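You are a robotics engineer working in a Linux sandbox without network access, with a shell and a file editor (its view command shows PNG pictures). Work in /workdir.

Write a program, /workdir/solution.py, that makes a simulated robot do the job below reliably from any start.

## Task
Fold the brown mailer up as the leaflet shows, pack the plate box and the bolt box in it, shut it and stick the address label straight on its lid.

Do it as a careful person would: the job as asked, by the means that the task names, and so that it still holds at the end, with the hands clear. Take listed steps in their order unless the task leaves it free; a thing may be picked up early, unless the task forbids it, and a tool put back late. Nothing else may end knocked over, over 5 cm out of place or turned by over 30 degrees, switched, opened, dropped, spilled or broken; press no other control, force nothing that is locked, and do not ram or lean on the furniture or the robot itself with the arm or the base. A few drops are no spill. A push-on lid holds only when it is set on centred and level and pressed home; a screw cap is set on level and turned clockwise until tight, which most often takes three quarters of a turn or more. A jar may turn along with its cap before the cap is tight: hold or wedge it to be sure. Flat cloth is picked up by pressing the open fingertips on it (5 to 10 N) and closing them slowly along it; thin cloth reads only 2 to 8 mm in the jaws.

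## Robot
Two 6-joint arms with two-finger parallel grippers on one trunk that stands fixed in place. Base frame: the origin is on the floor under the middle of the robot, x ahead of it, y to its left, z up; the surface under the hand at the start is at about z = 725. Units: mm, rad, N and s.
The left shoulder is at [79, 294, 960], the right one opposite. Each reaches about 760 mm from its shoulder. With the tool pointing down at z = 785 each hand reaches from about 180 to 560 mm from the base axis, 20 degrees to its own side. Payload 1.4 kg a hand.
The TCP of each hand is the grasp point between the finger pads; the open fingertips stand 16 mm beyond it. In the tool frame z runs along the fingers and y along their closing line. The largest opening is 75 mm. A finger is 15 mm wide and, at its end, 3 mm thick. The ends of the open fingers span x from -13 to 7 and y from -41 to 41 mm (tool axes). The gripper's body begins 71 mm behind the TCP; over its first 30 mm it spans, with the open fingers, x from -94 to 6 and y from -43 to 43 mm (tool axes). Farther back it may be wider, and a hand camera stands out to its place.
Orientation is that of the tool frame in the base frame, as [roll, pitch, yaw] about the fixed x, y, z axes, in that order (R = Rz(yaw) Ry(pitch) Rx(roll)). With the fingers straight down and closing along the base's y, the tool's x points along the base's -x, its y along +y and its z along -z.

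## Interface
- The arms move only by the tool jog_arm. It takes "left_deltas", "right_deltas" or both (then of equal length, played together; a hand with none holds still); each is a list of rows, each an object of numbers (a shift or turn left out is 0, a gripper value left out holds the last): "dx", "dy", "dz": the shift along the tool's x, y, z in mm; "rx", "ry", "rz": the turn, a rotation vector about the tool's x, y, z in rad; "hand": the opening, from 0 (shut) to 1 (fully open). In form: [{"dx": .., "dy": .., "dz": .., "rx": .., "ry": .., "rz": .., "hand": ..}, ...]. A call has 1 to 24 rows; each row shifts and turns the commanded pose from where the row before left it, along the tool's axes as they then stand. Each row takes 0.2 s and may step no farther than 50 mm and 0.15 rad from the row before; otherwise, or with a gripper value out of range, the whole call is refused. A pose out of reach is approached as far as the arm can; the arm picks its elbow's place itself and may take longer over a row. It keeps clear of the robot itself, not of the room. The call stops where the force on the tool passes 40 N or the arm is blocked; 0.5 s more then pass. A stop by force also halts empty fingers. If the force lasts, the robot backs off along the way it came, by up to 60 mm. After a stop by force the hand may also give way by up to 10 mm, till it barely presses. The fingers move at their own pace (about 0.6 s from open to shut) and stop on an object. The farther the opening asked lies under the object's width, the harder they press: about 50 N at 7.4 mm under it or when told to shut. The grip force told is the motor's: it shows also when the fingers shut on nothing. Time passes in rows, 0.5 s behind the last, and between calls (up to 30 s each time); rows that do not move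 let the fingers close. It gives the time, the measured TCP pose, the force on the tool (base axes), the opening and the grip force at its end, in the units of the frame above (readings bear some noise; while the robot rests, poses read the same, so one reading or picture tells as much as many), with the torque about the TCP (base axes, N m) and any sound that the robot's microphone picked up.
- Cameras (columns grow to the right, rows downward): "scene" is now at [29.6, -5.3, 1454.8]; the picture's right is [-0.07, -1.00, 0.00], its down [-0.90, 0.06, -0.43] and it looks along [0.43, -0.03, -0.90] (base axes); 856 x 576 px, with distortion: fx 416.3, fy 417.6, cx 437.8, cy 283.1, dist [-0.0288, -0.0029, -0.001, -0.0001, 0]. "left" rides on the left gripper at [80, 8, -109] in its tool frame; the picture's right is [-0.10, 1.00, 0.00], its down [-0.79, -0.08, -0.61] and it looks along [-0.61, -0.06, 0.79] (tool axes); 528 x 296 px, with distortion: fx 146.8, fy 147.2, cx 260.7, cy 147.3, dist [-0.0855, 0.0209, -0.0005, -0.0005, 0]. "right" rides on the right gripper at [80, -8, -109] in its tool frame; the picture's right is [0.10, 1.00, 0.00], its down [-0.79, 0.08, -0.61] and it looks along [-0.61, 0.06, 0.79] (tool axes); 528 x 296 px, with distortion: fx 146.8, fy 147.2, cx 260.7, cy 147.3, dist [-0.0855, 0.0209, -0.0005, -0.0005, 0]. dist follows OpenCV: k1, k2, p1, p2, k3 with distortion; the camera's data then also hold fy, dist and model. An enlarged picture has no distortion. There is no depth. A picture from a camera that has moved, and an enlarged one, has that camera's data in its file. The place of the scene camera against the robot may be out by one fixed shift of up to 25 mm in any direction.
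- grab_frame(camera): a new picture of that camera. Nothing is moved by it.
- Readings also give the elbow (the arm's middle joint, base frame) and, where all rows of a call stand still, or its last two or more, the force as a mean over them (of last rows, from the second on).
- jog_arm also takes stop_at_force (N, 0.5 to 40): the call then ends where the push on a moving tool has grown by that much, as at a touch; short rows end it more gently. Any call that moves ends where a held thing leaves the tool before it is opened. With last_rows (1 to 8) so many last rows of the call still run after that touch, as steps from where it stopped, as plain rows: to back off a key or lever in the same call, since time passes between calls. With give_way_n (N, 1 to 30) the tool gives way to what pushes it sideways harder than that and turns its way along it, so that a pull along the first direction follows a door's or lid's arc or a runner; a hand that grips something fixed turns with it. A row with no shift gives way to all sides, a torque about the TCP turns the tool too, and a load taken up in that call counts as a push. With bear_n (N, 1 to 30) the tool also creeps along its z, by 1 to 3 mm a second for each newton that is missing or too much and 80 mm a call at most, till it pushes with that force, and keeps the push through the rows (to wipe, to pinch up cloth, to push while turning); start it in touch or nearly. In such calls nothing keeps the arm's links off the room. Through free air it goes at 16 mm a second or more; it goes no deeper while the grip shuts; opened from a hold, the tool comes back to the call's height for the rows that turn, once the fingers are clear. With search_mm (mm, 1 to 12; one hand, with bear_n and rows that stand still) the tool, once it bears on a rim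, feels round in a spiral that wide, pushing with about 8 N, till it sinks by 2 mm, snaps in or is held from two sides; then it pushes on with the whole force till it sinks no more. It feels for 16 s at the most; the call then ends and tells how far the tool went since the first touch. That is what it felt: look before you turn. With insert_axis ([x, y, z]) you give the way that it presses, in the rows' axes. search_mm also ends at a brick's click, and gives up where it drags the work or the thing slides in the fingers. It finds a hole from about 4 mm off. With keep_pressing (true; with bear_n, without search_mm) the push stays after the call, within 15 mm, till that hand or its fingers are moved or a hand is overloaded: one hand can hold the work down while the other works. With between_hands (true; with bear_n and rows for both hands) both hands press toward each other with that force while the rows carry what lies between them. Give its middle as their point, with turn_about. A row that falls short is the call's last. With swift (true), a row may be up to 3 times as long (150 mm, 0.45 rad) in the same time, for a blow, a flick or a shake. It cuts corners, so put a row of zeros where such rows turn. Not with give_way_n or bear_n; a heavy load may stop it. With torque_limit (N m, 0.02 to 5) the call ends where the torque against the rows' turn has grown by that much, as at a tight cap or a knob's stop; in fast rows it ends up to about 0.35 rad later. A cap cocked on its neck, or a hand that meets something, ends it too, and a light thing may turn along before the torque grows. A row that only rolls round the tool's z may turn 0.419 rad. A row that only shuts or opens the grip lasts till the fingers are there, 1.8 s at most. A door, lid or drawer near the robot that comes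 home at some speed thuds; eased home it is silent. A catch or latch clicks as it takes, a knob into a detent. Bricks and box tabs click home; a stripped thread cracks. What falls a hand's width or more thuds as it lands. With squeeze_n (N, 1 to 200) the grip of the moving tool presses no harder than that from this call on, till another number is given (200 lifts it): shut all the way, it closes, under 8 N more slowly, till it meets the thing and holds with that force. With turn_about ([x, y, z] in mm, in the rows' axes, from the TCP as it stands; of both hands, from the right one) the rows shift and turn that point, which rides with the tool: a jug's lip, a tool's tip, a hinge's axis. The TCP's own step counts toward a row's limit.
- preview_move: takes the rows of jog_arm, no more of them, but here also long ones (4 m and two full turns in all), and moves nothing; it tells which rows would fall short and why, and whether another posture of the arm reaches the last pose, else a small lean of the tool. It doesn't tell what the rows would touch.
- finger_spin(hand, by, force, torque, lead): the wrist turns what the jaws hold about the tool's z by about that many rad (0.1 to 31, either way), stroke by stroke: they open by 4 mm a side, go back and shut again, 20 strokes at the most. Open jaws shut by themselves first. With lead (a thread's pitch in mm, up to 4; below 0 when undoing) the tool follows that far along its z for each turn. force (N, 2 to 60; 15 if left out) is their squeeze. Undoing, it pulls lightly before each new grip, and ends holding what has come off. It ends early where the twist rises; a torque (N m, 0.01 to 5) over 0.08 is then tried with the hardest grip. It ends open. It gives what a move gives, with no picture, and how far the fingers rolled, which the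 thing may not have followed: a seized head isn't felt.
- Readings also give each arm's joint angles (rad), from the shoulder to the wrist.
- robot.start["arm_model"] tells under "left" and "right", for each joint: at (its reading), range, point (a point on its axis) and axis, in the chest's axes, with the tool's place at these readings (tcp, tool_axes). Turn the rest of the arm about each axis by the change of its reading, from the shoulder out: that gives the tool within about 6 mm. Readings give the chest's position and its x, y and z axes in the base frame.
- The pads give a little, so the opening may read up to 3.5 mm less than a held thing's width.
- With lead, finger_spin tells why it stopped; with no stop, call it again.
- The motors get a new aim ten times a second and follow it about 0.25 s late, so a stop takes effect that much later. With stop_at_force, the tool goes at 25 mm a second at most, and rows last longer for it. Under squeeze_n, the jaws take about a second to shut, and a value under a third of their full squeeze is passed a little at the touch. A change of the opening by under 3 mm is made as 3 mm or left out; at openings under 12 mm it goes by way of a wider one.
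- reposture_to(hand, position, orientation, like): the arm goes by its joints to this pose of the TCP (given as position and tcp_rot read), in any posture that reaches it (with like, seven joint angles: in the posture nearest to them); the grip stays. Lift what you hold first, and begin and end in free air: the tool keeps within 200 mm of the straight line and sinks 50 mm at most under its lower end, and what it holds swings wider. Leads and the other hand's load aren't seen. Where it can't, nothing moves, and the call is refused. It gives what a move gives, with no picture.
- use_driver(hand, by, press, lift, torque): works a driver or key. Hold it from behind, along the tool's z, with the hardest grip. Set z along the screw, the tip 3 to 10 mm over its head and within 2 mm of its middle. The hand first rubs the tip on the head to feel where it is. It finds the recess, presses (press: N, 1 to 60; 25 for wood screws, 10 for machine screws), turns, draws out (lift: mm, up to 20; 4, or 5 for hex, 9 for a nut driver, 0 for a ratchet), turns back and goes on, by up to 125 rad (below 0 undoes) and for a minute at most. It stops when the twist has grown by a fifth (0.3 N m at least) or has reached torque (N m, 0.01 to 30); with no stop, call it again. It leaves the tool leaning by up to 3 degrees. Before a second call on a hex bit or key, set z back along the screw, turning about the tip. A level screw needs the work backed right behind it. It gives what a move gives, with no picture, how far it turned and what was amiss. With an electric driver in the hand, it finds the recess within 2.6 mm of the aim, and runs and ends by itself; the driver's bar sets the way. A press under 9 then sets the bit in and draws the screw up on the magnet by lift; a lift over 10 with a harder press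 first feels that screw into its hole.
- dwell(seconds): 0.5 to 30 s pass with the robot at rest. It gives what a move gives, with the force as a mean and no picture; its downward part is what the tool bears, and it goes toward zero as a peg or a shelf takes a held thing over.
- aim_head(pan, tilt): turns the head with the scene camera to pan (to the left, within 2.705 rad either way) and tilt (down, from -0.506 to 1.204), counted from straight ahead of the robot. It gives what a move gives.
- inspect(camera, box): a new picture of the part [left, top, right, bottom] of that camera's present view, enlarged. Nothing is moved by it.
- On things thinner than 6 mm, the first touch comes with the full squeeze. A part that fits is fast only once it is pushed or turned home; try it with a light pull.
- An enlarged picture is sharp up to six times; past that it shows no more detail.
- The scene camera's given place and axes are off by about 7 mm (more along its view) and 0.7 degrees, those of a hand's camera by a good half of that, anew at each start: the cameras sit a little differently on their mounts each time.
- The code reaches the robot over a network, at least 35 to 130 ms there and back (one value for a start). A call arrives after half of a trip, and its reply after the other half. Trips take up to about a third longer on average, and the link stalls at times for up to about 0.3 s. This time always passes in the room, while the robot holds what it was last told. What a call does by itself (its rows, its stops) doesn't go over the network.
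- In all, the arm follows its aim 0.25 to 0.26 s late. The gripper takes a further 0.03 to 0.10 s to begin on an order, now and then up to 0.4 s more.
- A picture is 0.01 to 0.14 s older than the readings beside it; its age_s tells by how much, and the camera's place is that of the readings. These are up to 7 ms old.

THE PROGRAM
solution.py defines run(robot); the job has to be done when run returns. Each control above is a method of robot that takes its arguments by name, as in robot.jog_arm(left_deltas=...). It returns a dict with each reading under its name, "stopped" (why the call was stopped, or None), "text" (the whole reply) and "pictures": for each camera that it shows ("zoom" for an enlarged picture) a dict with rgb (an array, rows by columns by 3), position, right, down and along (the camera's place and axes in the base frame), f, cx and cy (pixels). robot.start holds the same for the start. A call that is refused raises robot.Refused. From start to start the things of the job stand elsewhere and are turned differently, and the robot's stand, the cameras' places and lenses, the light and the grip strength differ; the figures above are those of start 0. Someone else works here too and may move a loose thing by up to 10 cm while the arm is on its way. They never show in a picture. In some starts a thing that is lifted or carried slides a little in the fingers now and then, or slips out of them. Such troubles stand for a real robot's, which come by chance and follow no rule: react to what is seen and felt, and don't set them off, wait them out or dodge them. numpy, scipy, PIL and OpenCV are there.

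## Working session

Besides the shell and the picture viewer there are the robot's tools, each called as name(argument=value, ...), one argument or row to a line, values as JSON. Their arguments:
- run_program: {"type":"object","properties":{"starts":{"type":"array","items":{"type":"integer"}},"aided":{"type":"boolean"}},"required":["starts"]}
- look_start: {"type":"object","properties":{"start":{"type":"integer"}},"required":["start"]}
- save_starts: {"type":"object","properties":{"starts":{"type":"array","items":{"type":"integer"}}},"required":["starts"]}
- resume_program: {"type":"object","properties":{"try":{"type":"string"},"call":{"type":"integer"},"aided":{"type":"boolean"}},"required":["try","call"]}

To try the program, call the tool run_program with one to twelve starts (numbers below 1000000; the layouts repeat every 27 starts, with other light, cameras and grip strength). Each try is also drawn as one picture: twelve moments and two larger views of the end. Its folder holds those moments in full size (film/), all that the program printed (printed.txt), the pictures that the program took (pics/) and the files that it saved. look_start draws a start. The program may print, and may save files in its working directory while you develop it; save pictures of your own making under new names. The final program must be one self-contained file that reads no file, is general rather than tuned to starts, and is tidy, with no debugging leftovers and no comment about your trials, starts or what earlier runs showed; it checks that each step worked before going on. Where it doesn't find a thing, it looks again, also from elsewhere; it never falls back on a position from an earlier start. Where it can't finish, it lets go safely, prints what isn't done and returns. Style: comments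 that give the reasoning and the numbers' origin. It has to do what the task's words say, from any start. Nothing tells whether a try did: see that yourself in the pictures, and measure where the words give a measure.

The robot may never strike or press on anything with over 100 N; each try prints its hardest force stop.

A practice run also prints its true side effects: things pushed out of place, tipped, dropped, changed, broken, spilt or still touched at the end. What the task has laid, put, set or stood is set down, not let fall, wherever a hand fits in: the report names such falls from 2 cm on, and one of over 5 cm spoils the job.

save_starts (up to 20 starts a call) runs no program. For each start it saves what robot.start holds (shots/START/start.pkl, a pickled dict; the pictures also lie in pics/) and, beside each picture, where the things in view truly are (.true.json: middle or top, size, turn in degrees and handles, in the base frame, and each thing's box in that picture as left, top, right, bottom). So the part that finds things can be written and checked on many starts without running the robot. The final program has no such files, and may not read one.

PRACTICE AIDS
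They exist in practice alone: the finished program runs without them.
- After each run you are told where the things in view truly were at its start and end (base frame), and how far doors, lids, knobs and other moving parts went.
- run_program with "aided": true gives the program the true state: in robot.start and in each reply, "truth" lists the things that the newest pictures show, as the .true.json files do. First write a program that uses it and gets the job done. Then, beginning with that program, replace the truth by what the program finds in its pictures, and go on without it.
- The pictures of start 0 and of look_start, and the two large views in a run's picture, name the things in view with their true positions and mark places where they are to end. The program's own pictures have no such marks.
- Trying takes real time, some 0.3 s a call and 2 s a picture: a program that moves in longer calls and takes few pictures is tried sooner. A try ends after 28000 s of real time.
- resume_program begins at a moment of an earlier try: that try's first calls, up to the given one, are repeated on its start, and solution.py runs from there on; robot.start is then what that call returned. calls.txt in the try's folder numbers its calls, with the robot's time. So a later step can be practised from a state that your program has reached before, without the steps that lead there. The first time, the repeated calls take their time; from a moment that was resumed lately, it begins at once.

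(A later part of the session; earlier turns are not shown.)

run_program(
  starts=[200,192,193],
)

```text
start 200: the program ran to its end; ended at 1611 s after 824 calls; force stops 0; side effects: none; picture: runs/145_start200/film.png
truly, at the start (base frame, mm): brown mailer middle [406.0, 119.0, 726.0], turned -75.0 degrees; plate box middle [456.0, 459.0, 735.0], turned -160.0 degrees; brown mailer inside top [410.0, 120.0, 728.0], turned -75.0 degrees; bolt box middle [605.0, 386.0, 734.0], turned 93.0 degrees; address label middle [534.0, -109.0, 800.0], turned -114.0 degrees; brown mailer right front ear middle [350.0, -32.0, 726.0], turned to -0.0 degrees (shut 90.0, open 0.0); brown mailer front wall middle [316.0, 96.0, 726.0], turned to 0.0 degrees (shut 90.0, open 0.0); brown mailer left inner wall middle [353.0, 321.0, 726.0], turned to 0.0 degrees (shut 90.0, open 0.0); brown mailer left wall top middle [362.0, 288.0, 726.0], turned to 0.0 degrees (shut 90.0, open 0.0); brown mailer left front ear middle [284.0, 224.0, 726.0], turned to -0.0 degrees (shut 90.0, open 0.0); brown mailer left outer wall middle [370.0, 255.0, 726.0], turned to 0.0 degrees (shut 90.0, open 0.0); brown mailer right outer wall middle [441.0, -16.0, 726.0], turned to 0.0 degrees (shut 90.0, open 0.0); brown mailer right wall top middle [450.0, -50.0, 726.0], turned to 0.0 degrees (shut 90.0, open 0.0); brown mailer right inner wall middle [458.0, -83.0, 726.0], turned to 0.0 degrees (shut 90.0, open 0.0); brown mailer left back ear middle [461.0, 270.0, 726.0], turned to 0.0 degrees (shut 90.0, open 0.0); brown mailer right back ear middle [528.0, 14.0, 726.0], turned to 0.0 degrees (shut 90.0, open 0.0)
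truly, at the end (base frame, mm): brown mailer middle [401.0, 55.0, 726.0], turned -99.0 degrees; plate box middle [456.0, 459.0, 735.0], turned -160.0 degrees; brown mailer inside top [405.0, 54.0, 728.0], turned -99.0 degrees; bolt box middle [605.0, 386.0, 734.0], turned 93.0 degrees; address label middle [534.0, -109.0, 800.0], turned -114.0 degrees; brown mailer left lid wing middle [482.0, 163.0, 851.0], turned to 10.1 degrees (shut 90.0, open 0.0); brown mailer left wall top middle [418.0, 158.0, 790.0], turned to 84.7 degrees (shut 90.0, open 0.0); brown mailer left front ear middle [384.0, 164.0, 758.0], turned to 89.5 degrees (shut 90.0, open 0.0); brown mailer right inner wall middle [370.0, -138.0, 772.0], turned to 30.7 degrees (shut 90.0, open 0.0); brown mailer left outer wall middle [419.0, 162.0, 758.0], turned to 89.6 degrees (shut 90.0, open 0.0); brown mailer left inner wall middle [418.0, 155.0, 759.0], turned to 94.6 degrees (shut 90.0, open 0.0); brown mailer left back ear middle [453.0, 153.0, 758.0], turned to 89.5 degrees (shut 90.0, open 0.0); brown mailer right wall top middle [374.0, -115.0, 747.0], turned to 1.0 degrees (shut 90.0, open 0.0); brown mailer right lid wing middle [442.0, -74.0, 851.0], turned to 11.9 degrees (shut 90.0, open 0.0); brown mailer tuck flap middle [470.0, 43.0, 937.0], turned to 0.0 degrees (shut 90.0, open 0.0); brown mailer front wall middle [340.0, 65.0, 758.0], turned to 88.0 degrees (shut 90.0, open 0.0)
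truly, parts that move: brown mailer right front ear turns from 90 (shut) to 0 (open) degrees: -0 at the start, -0 to 155.4 on the way, 90.6 at the end; brown mailer front wall turns from 90 (shut) to 0 (open) degrees: 0 at the start, 0 to 131.2 on the way, 88 at the end; brown mailer left inner wall turns from 90 (shut) to 0 (open) degrees: 0 at the start, 0 to 122.9 on the way, 94.6 at the end; brown mailer left wall top turns from 90 (shut) to 0 (open) degrees: 0 at the start, -0.1 to 94 on the way, 84.7 at the end; brown mailer left front ear turns from 90 (shut) to 0 (open) degrees: -0 at the start, -0 to 158.8 on the way, 89.5 at the end; brown mailer left outer wall turns from 90 (shut) to 0 (open) degrees: 0 at the start, 0 to 93.9 on the way, 89.6 at the end; brown mailer right outer wall turns from 90 (shut) to 0 (open) degrees: 0 at the start, -2.9 to 44.7 on the way, 27.6 at the end; brown mailer right wall top turns from 90 (shut) to 0 (open) degrees: 0 at the start, -0.2 to 14.2 on the way, 1 at the end
Backing out at 1388 s: the finger is held back
Backing out at 1456 s: the finger is held back
Backing out at 1500 s: the finger is held back
Backing out at 1541 s: the finger is held back
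Backing out at 1594 s: the finger is held back
Stopped: the right side wall is not locked. Not done: fold the right side, pack the boxes, shut the box, stick the label on.

start 192: the program ran to its end; ended at 2208 s after 1143 calls; force stops 2, the hardest at 40 N; side effects: none; picture: runs/145_start192/film.png
truly, at the start (base frame, mm): brown mailer middle [317.0, -15.0, 726.0], turned 141.0 degrees; plate box middle [342.0, 360.0, 735.0], turned -168.0 degrees; brown mailer inside top [314.0, -18.0, 728.0], turned 141.0 degrees; bolt box middle [545.0, 196.0, 734.0], turned 18.0 degrees; address label middle [314.0, -396.0, 800.0], turned -114.0 degrees; brown mailer back wall middle [258.0, -87.0, 726.0], turned to -0.0 degrees (shut 90.0, open 0.0); brown mailer left back ear middle [362.0, -169.0, 726.0], turned to 0.0 degrees (shut 90.0, open 0.0); brown mailer left outer wall middle [426.0, -103.0, 726.0], turned to 0.0 degrees (shut 90.0, open 0.0); brown mailer lid middle [200.0, -158.0, 726.0], turned to -0.0 degrees (shut 90.0, open 0.0); brown mailer left wall top middle [453.0, -125.0, 726.0], turned to 0.0 degrees (shut 90.0, open 0.0); brown mailer left lid wing middle [293.0, -234.0, 726.0], turned to 0.0 degrees (shut 90.0, open 0.0); brown mailer front wall middle [375.0, 57.0, 726.0], turned to 0.0 degrees (shut 90.0, open 0.0); brown mailer right front ear middle [272.0, 140.0, 726.0], turned to -0.0 degrees (shut 90.0, open 0.0); brown mailer left inner wall middle [479.0, -147.0, 726.0], turned to 0.0 degrees (shut 90.0, open 0.0); brown mailer left front ear middle [477.0, -27.0, 726.0], turned to -0.0 degrees (shut 90.0, open 0.0); brown mailer right back ear middle [156.0, -2.0, 726.0], turned to 0.0 degrees (shut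 90.0, open 0.0)
truly, at the end (base frame, mm): brown mailer middle [382.0, -15.0, 726.0], turned -98.0 degrees; plate box middle [342.0, 360.0, 735.0], turned -168.0 degrees; brown mailer inside top [386.0, -16.0, 728.0], turned -98.0 degrees; bolt box middle [545.0, 196.0, 734.0], turned 18.0 degrees; address label middle [314.0, -396.0, 800.0], turned -114.0 degrees; label feeder middle [356.0, -414.0, 762.0], turned -114.0 degrees; brown mailer right inner wall middle [355.0, -222.0, 734.0], turned to 14.3 degrees (shut 90.0, open 0.0); brown mailer right wall top middle [359.0, -189.0, 727.0], turned to 0.3 degrees (shut 90.0, open 0.0); brown mailer right front ear middle [298.0, -138.0, 756.0], turned to -1.1 degrees (shut 90.0, open 0.0); brown mailer right lid wing middle [490.0, -151.0, 832.0], turned to 1.5 degrees (shut 90.0, open 0.0); brown mailer left inner wall middle [400.0, 117.0, 810.0], turned to 62.5 degrees (shut 90.0, open 0.0); brown mailer left wall top middle [402.0, 130.0, 781.0], turned to 3.2 degrees (shut 90.0, open 0.0); brown mailer right outer wall middle [364.0, -154.0, 727.0], turned to 0.0 degrees (shut 90.0, open 0.0); brown mailer right back ear middle [445.0, -157.0, 750.0], turned to -1.1 degrees (shut 90.0, open 0.0); brown mailer left front ear middle [356.0, 94.0, 761.0], turned to 89.2 degrees (shut 90.0, open 0.0); brown mailer left outer wall middle [399.0, 110.0, 752.0], turned to 54.3 degrees (shut 90.0, open 0.0)
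truly, parts that move: brown mailer back wall turns from 90 (shut) to 0 (open) degrees: -0 at the start, -0 to 82.3 on the way, 50.8 at the end; brown mailer left back ear turns from 90 (shut) to 0 (open) degrees: 0 at the start, 0 to 155.1 on the way, 90.6 at the end; brown mailer left outer wall turns from 90 (shut) to 0 (open) degrees: 0 at the start, -0.1 to 96.1 on the way, 54.3 at the end; brown mailer lid turns from 90 (shut) to 0 (open) degrees: -0 at the start, -0.6 to 36.1 on the way, 16.4 at the end; brown mailer left wall top turns from 90 (shut) to 0 (open) degrees: 0 at the start, -2.3 to 15.1 on the way, 3.2 at the end; brown mailer left lid wing turns from 90 (shut) to 0 (open) degrees: 0 at the start, -17.5 to 52.4 on the way, 11.3 at the end; brown mailer front wall turns from 90 (shut) to 0 (open) degrees: 0 at the start, 0 to 134.3 on the way, 78.7 at the end; brown mailer right front ear turns from 90 (shut) to 0 (open) degrees: -0 at the start, -4.7 to -0 on the way, -1.1 at the end
Backing out at 1594 s: the side wall is not between the fingers
Backing out at 1808 s: the tabs do not click
Backing out at 2007 s: the tabs do not click
Backing out at 2103 s: the finger is held back
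Backing out at 2192 s: the finger is held back
Stopped: the left side wall is not locked. Not done: fold the left side, fold the right side, pack the boxes, shut the box, stick the label on.

start 193: the program ran to its end; ended at 3380 s after 2181 calls; force stops 0; side effects: none; picture: runs/145_start193/film.png
truly, at the start (base frame, mm): brown mailer middle [526.0, 241.0, 726.0], turned 155.0 degrees; plate box middle [444.0, 441.0, 735.0], turned 16.0 degrees; brown mailer inside top [524.0, 237.0, 728.0], turned 155.0 degrees; bolt box middle [502.0, 601.0, 734.0], turned 44.0 degrees; address label middle [359.0, -178.0, 800.0], turned -62.0 degrees; brown mailer right lid wing middle [337.0, 125.0, 726.0], turned to 0.0 degrees (shut 90.0, open 0.0); brown mailer tuck flap middle [409.0, -5.0, 726.0], turned to -0.0 degrees (shut 90.0, open 0.0); brown mailer right inner wall middle [337.0, 330.0, 726.0], turned to 0.0 degrees (shut 90.0, open 0.0); brown mailer lid middle [447.0, 74.0, 726.0], turned to -0.0 degrees (shut 90.0, open 0.0); brown mailer right wall top middle [368.0, 316.0, 726.0], turned to 0.0 degrees (shut 90.0, open 0.0); brown mailer right back ear middle [367.0, 214.0, 726.0], turned to 0.0 degrees (shut 90.0, open 0.0); brown mailer right outer wall middle [399.0, 301.0, 726.0], turned to 0.0 degrees (shut 90.0, open 0.0); label feeder middle [399.0, -157.0, 762.0], turned -62.0 degrees; brown mailer right front ear middle [446.0, 380.0, 726.0], turned to -0.0 degrees (shut 90.0, open 0.0); brown mailer back wall middle [486.0, 156.0, 726.0], turned to -0.0 degrees (shut 90.0, open 0.0); brown mailer left lid wing middle [555.0, 21.0, 726.0], turned to 0.0 degrees (shut 90.0, open 0.0)
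truly, at the end (base frame, mm): brown mailer middle [503.0, -3.0, 726.0], turned -45.0 degrees; plate box middle [444.0, 442.0, 735.0], turned 16.0 degrees; brown mailer inside top [506.0, 0.0, 728.0], turned -45.0 degrees; bolt box middle [502.0, 601.0, 734.0], turned 44.0 degrees; address label middle [359.0, -178.0, 800.0], turned -62.0 degrees; label feeder middle [399.0, -157.0, 762.0], turned -62.0 degrees; brown mailer left lid wing middle [483.0, 147.0, 847.0], turned to 4.8 degrees (shut 90.0, open 0.0); brown mailer left wall top middle [400.0, 101.0, 780.0], turned to 40.2 degrees (shut 90.0, open 0.0); brown mailer left inner wall middle [421.0, 80.0, 792.0], turned to 71.3 degrees (shut 90.0, open 0.0); brown mailer left back ear middle [458.0, 103.0, 762.0], turned to 86.9 degrees (shut 90.0, open 0.0); brown mailer left outer wall middle [413.0, 88.0, 752.0], turned to 52.6 degrees (shut 90.0, open 0.0); brown mailer right front ear middle [549.0, -144.0, 756.0], turned to -0.5 degrees (shut 90.0, open 0.0); brown mailer left front ear middle [400.0, 44.0, 761.0], turned to 86.7 degrees (shut 90.0, open 0.0); brown mailer tuck flap middle [585.0, 79.0, 930.0], turned to 0.0 degrees (shut 90.0, open 0.0); brown mailer front wall middle [456.0, -50.0, 757.0], turned to 79.1 degrees (shut 90.0, open 0.0)
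truly, parts that move: brown mailer right lid wing turns from 90 (shut) to 0 (open) degrees: 0 at the start, -2.1 to 0.1 on the way, -0.9 at the end; brown mailer tuck flap turns from 90 (shut) to 0 (open) degrees: -0 at the start, -0 to 0.1 on the way, 0 at the end; brown mailer right inner wall turns from 90 (shut) to 0 (open) degrees: 0 at the start, 0 to 43.1 on the way, 16.9 at the end; brown mailer lid turns from 90 (shut) to 0 (open) degrees: -0 at the start, -1.5 to 4.9 on the way, -1.4 at the end; brown mailer right wall top turns from 90 (shut) to 0 (open) degrees: 0 at the start, -0.2 to 1.6 on the way, 1.2 at the end; brown mailer right back ear turns from 90 (shut) to 0 (open) degrees: 0 at the start, -4.6 to 0.3 on the way, -0.3 at the end; brown mailer right outer wall turns from 90 (shut) to 0 (open) degrees: 0 at the start, -0.1 to 2.3 on the way, 0.6 at the end; brown mailer right front ear turns from 90 (shut) to 0 (open) degrees: -0 at the start, -7.7 to 1.2 on the way, -0.5 at the end
Backing out at 1457 s: the tabs do not click
Backing out at 1923 s: the tabs do not click
Backing out at 2393 s: the tabs do not click
Backing out at 2861 s: the tabs do not click
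Backing out at 3360 s: the tabs do not click
Stopped: the left side wall is not locked. Not done: fold the left side, fold the right side, pack the boxes, shut the box, stick the label on.
```

```bash
cd /workdir; ls runs/145_start192 runs/145_start192/film; ls runs/145_start192/pics | wc -l; cat src/o_fold.py
```

```text
runs/145_start192:
calls.txt
film
film.png
pics
printed.txt
solution.py

runs/145_start192/film:
00_0s.png
01_188s.png
02_479s.png
03_763s.png
04_932s.png
05_1144s.png
06_1426s.png
07_1523s.png
08_1693s.png
09_1892s.png
10_2092s.png
11_2208s.png
394

    def track(self, hand, aims, stride=2, slack=np.inf, **options):
        """Plays pushes a few at a time, each time making up for how far the soft arm has fallen short.
        That is done along the push only: friction ties the finger to the card in the other ways."""
        bias = 0.0
        for k in range(0, len(aims), stride):
            part = aims[k:k + stride]
            self.play(hand, [a.moved(bias * unit(a.force), force=a.force) for a in part], **options)
            miss = part[-1].point - self.mailer.local(self.rig.tip(hand, part[-1].at))
            way = unit(part[-1].force)
            bias = np.clip(bias + 0.7 * miss @ way * (not self.dry), -20, 20)
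            self.trace(f"miss {miss} bias {bias:.0f}", hand)
            if np.linalg.norm(miss - min(miss @ way, 0) * way) > slack:
                raise Blocked("the finger is held back")

    def pry(self, move, roll, shift):
        """Rolls the hand by `roll` degrees, standing `shift` mm farther out. Tells whether the flap then
        presses on the finger."""
        rig, hand, stand, inner, wide = self.rig, move.hand, move.stand.moved(shift * move.hinge.flat), move.inner, move.wide
        axis, push = self.mailer.R @ np.cross(move.hinge.flat, move.hinge.raised), -20 * UP
        # The squeeze draws the inner fingertip towards the crease, so the arm pulls against that.
        pull = push - move.pull * self.mailer.R @ move.hinge.flat
        rolled = lambda angle, opening, force: Aim(pivot.point, turn(axis * np.radians(angle)) @ pivot.R, opening, force, inner(max(opening, move.length + 2)))
        self.play(hand, [stand.moved(8 * UP)], step=8)
        miss = (stand.point - self.mailer.local(rig.tip(hand, stand.at))) * (1 - UP)
        both = Aim(stand.tcp + move.R @ inner(0) + miss, move.R, wide, at=inner(0))
        self.play(hand, [both.moved(3 * UP), both, both.moved(0, force=-10 * UP)], step=8)
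        for _ in range(2):
            rig.go({hand: rig.here(hand, inner(0.8 * wide)).moved(0, force=push)}, step=8)
        # The inner fingertip slides at about 14 N. The jaws are told an opening at which they press so
        # hard with that tip still inside the crease; left to shut, they would draw it onto the flap.
        rig.go({hand: [rig.aims[hand].moved(0, move.length + move.spare + more, pull) for more in (3.5, 3.5, 0, 0)]}, squeeze_n=200)
        pivot = rig.here(hand, inner(move.length + 2))
        rig.go({hand: [rolled(a, move.length + (move.spare if a < 20 else -2.6), pull) for a in np.linspace(0, roll, 8)]}, swing=0.05)
        risen = rig.squeeze(hand) > 1.5
        rig.go({hand: [rolled(roll, wide, push)] * 2 + [rolled(a, wide, push / 2) for a in np.linspace(roll, 1, 4)]}, swing=0.1)
        self.let_go(hand, 14)
        return risen or self.dry

    def start_flap(self, name, moves, nips):
        """Pries the named flap in one of the given ways, while the other hand holds the base. The first
        hold on the edge is only as deep as the card is thick, so a stiff flap is raised a little first, in
        up to `nips` goes; then the finger can take it from lower down. Tells whether it stays up."""
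        move = moves[self.arrange(*[move.work for move in moves])]
        self.hold(OTHER[move.hand], BASE, lambda x, y: abs(x + 40 * SIDE[move.hand]) + abs(y), move.work[move.hand],
                  [{name: angle} for angle in (12, 30, 55)], force=18)
        self.travel(move.hand, move.stand.moved(25 * UP).placed(self.mailer))
        shifts = itertools.islice(itertools.cycle((-1, -4, 2, -2, 0)), self.tried.count(name), None)
        self.tried += [name, (name, move.hand)]
        any(self.pry(move, 26, next(shifts)) for _ in range(nips))
        self.pry(move, 44, -1 if nips else next(shifts))
        self.let_go(move.hand)
        self.let_go(OTHER[move.hand])
        self.angles[name] = 18
        self.park()
        self.review(sweep(name, 0, 40))
        return self.raised(name)

    def raised(self, name):
        """A well pried flap springs back to 16 degrees or more; the look can take a flat one for up to 11."""
        return name in self.tried and self.bent(name) > max(16.5 - self.tried.count(name), 12)

    def fold_front(self):
        if self.bent("front") < 25:
            pries = [Pry(hand, crease("front", {}, x=SIDE[hand] * 45), 62, vec(-SIDE[hand], 0, 0), 35, True) for hand in HANDS]
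            # A pry that has failed twice is left to the other hand, if that has room for it.
            fresh = [pry for pry in pries if self.tried.count(("front", pry.hand)) < 2]
            if not self.start_flap("front", fresh if len(fresh) == 1 and self.best_place(fresh[0].work)[1] > 5 else pries, 6):
                return
        moves = [FrontFold(hand, self.bent("front")) for hand in HANDS]
        move = moves[self.arrange(*[move.work for move in moves])]
        hand = move.hand
        self.travel(hand, move.entry[0].placed(self.mailer))
        self.hold(OTHER[hand], BASE, lambda x, y: abs(x + SIDE[hand] * 30) + 2 * y, move.work[hand], move.shapes)
        self.play(hand, move.entry, step=10)
        self.track(hand, move.arc, step=10)
        self.rig.wait(8)
        self.trace("over", hand)
        self.play(hand, move.out, step=15)
        self.angles["front"] = 81
        self.let_go(OTHER[hand])

    def fold_back(self):
        ready = lambda move: not move.flat or self.bent(f"{move.hand} wing") > 25

        def score(move):
            pry = np.inf if ready(move) else max(self.best_place(pry.work)[0] for pry in move.pries)
            return min(pry, self.best_place(move.work)[0]) - 6 * self.tried.count(move.hand)
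        move = max((BackFold(hand, self.angles) for hand in HANDS), key=score)
        hand, grip = move.hand, move.grip
        self.tried.append(hand)
        if not ready(move) and not self.start_flap(f"{hand} wing", move.pries, 1):
            return
        self.arrange(move.work)
        self.travel(hand, move.entry[0].placed(self.mailer))
        self.hold(OTHER[hand], BASE, lambda x, y: abs(x) - 2 * y, move.first[::2], [{"back": a} for a in (70, 86)])
        self.play(hand, move.entry, step=10)
        self.play(hand, move.pinch[:-1], step=10)
        self.play(hand, move.pinch[-1:] * 3, squeeze_n=12)
        self.trace("pinched", hand)
        self.track(hand, move.first, step=12)
        self.trace("up", hand)
        # The lid would come down on a hand that stands on the base, so that hand moves to the side flap.
        self.play(hand, [grip(a) for a in (74, 64, 54, 44)], step=20)
        self.let_go(OTHER[hand], 70)
        self.angles["back"], self.holding = 44, hand
        self.hold(OTHER[hand], FLAPS[OTHER[hand]], lambda x, y: abs(x), move.second[::2], [{"back": a} for a in (90, 110, 125, move.over)])
        self.track(hand, move.second, step=12)
        self.rig.wait(8)
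        self.trace("over", hand)
        self.play(hand, [grip(a) for a in np.linspace(move.over, 82, 7)], step=20)
        self.play(hand, [grip(82).moved(0, 30)] * 2, squeeze_n=200)
        self.play(hand, [grip(82).moved(-60 * grip(82).R[:, 2], 30)], step=15)
        self.angles.update({"back": 81, f"{hand} wing": 5})
        self.let_go(OTHER[hand])

    def pusher(self, hand, stations):
        """Aims for a shut fingertip at each station (point, push, the card's shape there; mailer frame).
        Of all chains of attitudes, it takes the one that keeps best clear of card, things and joint limits."""
        rig, R = self.rig, self.mailer.R @ ATTITUDES
        other, costs = rig.balls(OTHER[hand]), []
        for k, (point, push, shape) in enumerate(stations):
            tree = cKDTree(np.vstack([self.mailer(card_points(shape)), *self.things.values()]))
            # Neither edge of the triangular finger may pass through the card.
            edges = np.vstack([R @ edge for edge in (vec(0, 0, -1), unit(vec(-1, 0, -1)))])
            crossed = Card(self.mailer, shape).cast(self.mailer(point), edges).min(1).reshape(2, -1).min(0) < 100
            cost = 2e4 * crossed
            # The first station must also be open to a hand that comes in along its fingers.
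            for back in (0,) if k else (0, 25, 55):
                tcp = self.mailer(point) - np.einsum("nij,nj->ni", R, leading(ATTITUDES, push)) - back * R[..., 2]
                margin = rig.margin(hand, tcp, R)
                cost += (40 * np.maximum(0.35 - margin, 0)) ** 2 + 2e5 * np.maximum(0.08 - margin, 0)
                good = cost < cost.min() + 2e4
                centres, radii = balls = arm_balls(rig.arms[hand], tcp[good], R[good], 0)
                free = np.minimum(tree.query(centres, distance_upper_bound=70)[0], centres[..., 2] - self.table) - radii
                # The farther a part is from the fingertip, the less sure its place.
                need = np.minimum(0.35 * (np.linalg.norm(centres - self.mailer(point), axis=-1) - 10), 25)
                cost[good] += (np.maximum(need - free, 0) ** 2 * 8 / (np.maximum(need, 0) + 3)).max(1) + np.maximum(45 - gap(balls, other), 0) ** 2
            costs.append(cost)
        chain = cheapest_chain(costs, SWING_COST)[0]
        self.note(f"pusher cost {cheapest_chain(costs, SWING_COST)[1]:.0f}", *[f"{np.degrees(np.arctan2(*R[1::-1, 2])):.0f}/{np.degrees(np.arccos(-R[2, 2])):.0f}/{np.degrees(np.arctan2(*R[1::-1, 0])):.0f}" for R in ATTITUDES[chain]])
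        return [Aim(point, R, 0, push, leading(R, push)) for (point, push, _), R in zip(stations, ATTITUDES[chain])]

    def push_flap(self, hand, name, over, rest, spot, force, seconds=5):
        """Pushes the standing flap `name` to the angle `over` by a finger on `spot` (panel, x, y), keeps it
        there till the crease has set, and backs out. It should spring back to `rest`."""
        if self.locked:
            self.hold_wall(OTHER[hand])
        elif not self.holding:
            self.hold(OTHER[hand], FLAPS[OTHER[hand]], lambda x, y: abs(x), force=18)
        start = self.angles.get(name, 0)
        way = np.sign(over - start)

        def station(angle, behind, force):
            shape = {**self.angles, name: angle}
            point, normal = outside(shape, *spot, behind if way > 0 else -behind - CARD)
            return point, way * force * normal, shape
        angles = np.linspace(start + 5 * way, over, int(abs(over - start) / 14) + 2)
        first, *arc = self.pusher(hand, [station(start, 18, 1e-3)] + [station(a, 0, force) for a in angles])
        clear = first.moved(-55 * first.R[:, 2])
        self.approach(hand, clear)
        self.play(hand, [first], step=15)
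        self.track(hand, arc, 3, step=12)
        self.rig.wait(seconds)
        self.play(hand, [a.moved(0) for a in arc[::-1]] + [first, clear], step=25)
        self.angles[name] = rest
        self.trace("done", hand)

    def fold_ear(self, hand, wall):
        name = f"{hand} {wall} ear"
        self.push_flap(hand, name, 158, 90, (name, SIDE[hand] * 149, 86 if wall == "back" else -86), 1.0)

    def right_wall(self, hand, wall):
        spot = (f"{hand} wing", SIDE[hand] * 128, 195) if wall == "back" else ("front", SIDE[hand] * 70, -108)
        self.push_flap(hand, wall, 96, 79, spot, 1.0 if wall == "back" else 3.0, 1)

    def flatten_wing(self, hand):
        name = f"{hand} wing"
        self.push_flap(hand, name, -15, 0, (name, SIDE[hand] * 135, 195), 1.2, 4)

    def roll_side(self, hand):
        move = SideRoll(hand, self.bent(f"{hand} outer"), self.bent(f"{hand} top", f"{hand} inner"))
        rig, root = self.rig, move.root
        self.arrange(together(move.work, self.handle() or move.stand))
        self.travel(hand, move.entry[0].placed(self.mailer))
        if self.locked:
            self.hold_wall(OTHER[hand])
        else:
            self.hold(OTHER[hand], BASE, lambda x, y: abs(x + 50 * SIDE[hand]) + abs(y), move.work[hand], [move.shape(90, 90)], force=18)
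        self.look()
        self.play(hand, move.entry, step=10)
        # On its right way the finger keeps within 10 mm of its aims.
        self.track(hand, move.lift, 4, slack=18, step=12)
        self.trace("lifted", hand)
        self.track(hand, move.bend, slack=18, step=10)
        # The inner wall passes the ears only while the outer one stands within 84 to 91 degrees.
        for shift in np.outer((0, 3, -3, 6, -6), root.flat):
            bias = np.zeros(3)
            for aim in move.close[:-3]:
                for _ in range(3):
                    self.play(hand, [aim.moved(bias + shift, force=aim.force)], step=6)
                    miss = aim.point + shift - self.mailer.local(rig.tip(hand, fingertip(aim.R, root.flat, rig.opening(hand))))
                    bias = np.clip(bias + 0.8 * miss * (1, 0, 0.6) * (not self.dry), (-15, 0, -5), (15, 0, 8))
                    if abs(miss[0]) < 1.6 and miss[2] > -4:
                        break
                if miss[2] < -8:
                    self.trace(f"jam {miss}", hand)
                    break
            else:
                break
        self.play(hand, [a.moved(bias * (1, 0, 0) + shift, force=a.force) for a in move.close[-3:]], step=6)
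        return move

    def latch_side(self, move, latched):
        """Rolling the hand about its palm works as a cam, and draws the inner wall down into its slots."""
        rig, hand = self.rig, move.hand
        x, y = self.mailer.local(rig.tip(hand, PALM))[0], move.palm[1]
        excess = 0.0

        def press(roll, force, squeeze, opening=0):
            """The hand sinks as the wall gives, so the force is fed forward from where it has got to; gives
            how far it sank. The robot stops with over 22 N on the palm, or near the other arm; neither does harm."""
            nonlocal excess
            palm = np.clip(self.mailer.local(rig.tip(hand, PALM)), (x, y - 9, 0), (x, y + 5, np.inf))
            aim = Aim(palm, move.attitude(roll), opening, -max(force - excess, 4) * UP, PALM).placed(self.mailer)
            if rig.margin(hand, *rig.arms[hand].command(aim)) > 0.02 or roll < 10:
                try:
                    rig.go({hand: [aim] * 2}, step=8, swing=0.04, squeeze_n=float(squeeze))
                    excess = np.clip(excess + 0.6 * (rig.force(hand)[2] - force - 2) * (force > 15), 0, 8)
                except Blocked as reason:
                    if "force" in str(reason):
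                        raise
                    excess = min(excess + 3, 8)
            return palm[2] - self.mailer.local(rig.tip(hand, PALM))[2]
        press(0, 8, 35, 13)
        for force, squeeze in ((20, 26), (20, 32), (22, 28), (22, 34), (24, 30), (24, 38)):
            for part in (0.5, 0.8, 1, 1, 1, 1):
                if latched() or press(7, part * (force - 2), 9) < 2.5 and part == 1:
                    break
            # Outer wall, ears and inner wall read 9 mm or more.
            if rig.opening(hand) < 7.5 and not latched() and not self.dry:
                raise Blocked("the side wall is not between the fingers")
            # A hard squeeze by an upright hand would only lever the wall's top up against the palm.
            for roll in (5, 10, 15, 20, 24, 28, 32):
                if not latched():
                    press(roll, force, np.interp(roll, (5, 20), (15, squeeze)))
        self.trace(f"latch {roll} {force} clicks {rig.clicks}", hand)
        rig.clicks += self.dry
        if not latched():
            raise Blocked("the tabs do not click")
        # The tabs click as they enter, and a straight press drives them home. The load comes off
        # before the jaws open, or the hand would drop onto the wall.
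        roll = 0.7 * np.degrees(np.linalg.norm(rotvec(rig.pose(hand)[1].T @ self.mailer.R @ move.attitude(0))))
        press(roll, 4, 20)
        rig.open(hand, max(rig.opening(hand) + 4, 22))
        excess = 0.0
        for force in (6, 16, 22):
            press(3, force, 200, 22)
        # The hand stays on the finished wall, to hold the box and to move it.
        self.release()
        for roll in (3, 8, 8):
            press(roll, 14, 200, 4)
        self.holding = hand

    def close_side(self, hand):
        """The tabs' click is the proof of a locked wall; its folds hide each other from the camera."""
        clicks = self.rig.clicks

        def latched():
            if self.rig.clicks > clicks:
                self.locked.add(hand)
                self.angles.update(locked_shape([hand]))
            return hand in self.locked
        try:
            self.latch_side(self.roll_side(hand), latched)
        finally:
            latched()

    def release(self):
        """Takes the hand that holds the mailer off it."""
        rig, hand = self.rig, self.holding
        if not hand:
            return
        aim = rig.aims[hand]
        if np.array_equal(aim.at, PALM):
            # The fingers reach deep down both faces of the wall, so they leave it in their own plane.
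            rig.go({hand: aim.moved(0, force=-4 * UP)}, step=12)
            here = rig.here(hand, PALM).moved(0, 44)
            up = unit(UP - here.R[:, 1] * here.R[2, 1])
            rig.go({hand: [here.moved(0, force=-4 * UP)] * 3 + [here, here.moved(25 * up)]}, step=8)
        elif rig.opening(hand) < 20:
            rig.go({hand: [aim.moved(0)] + [aim.moved(0, 26)] * 2}, step=8)
        self.let_go(hand, 70)
        self.travel(hand, self.home(hand))
```

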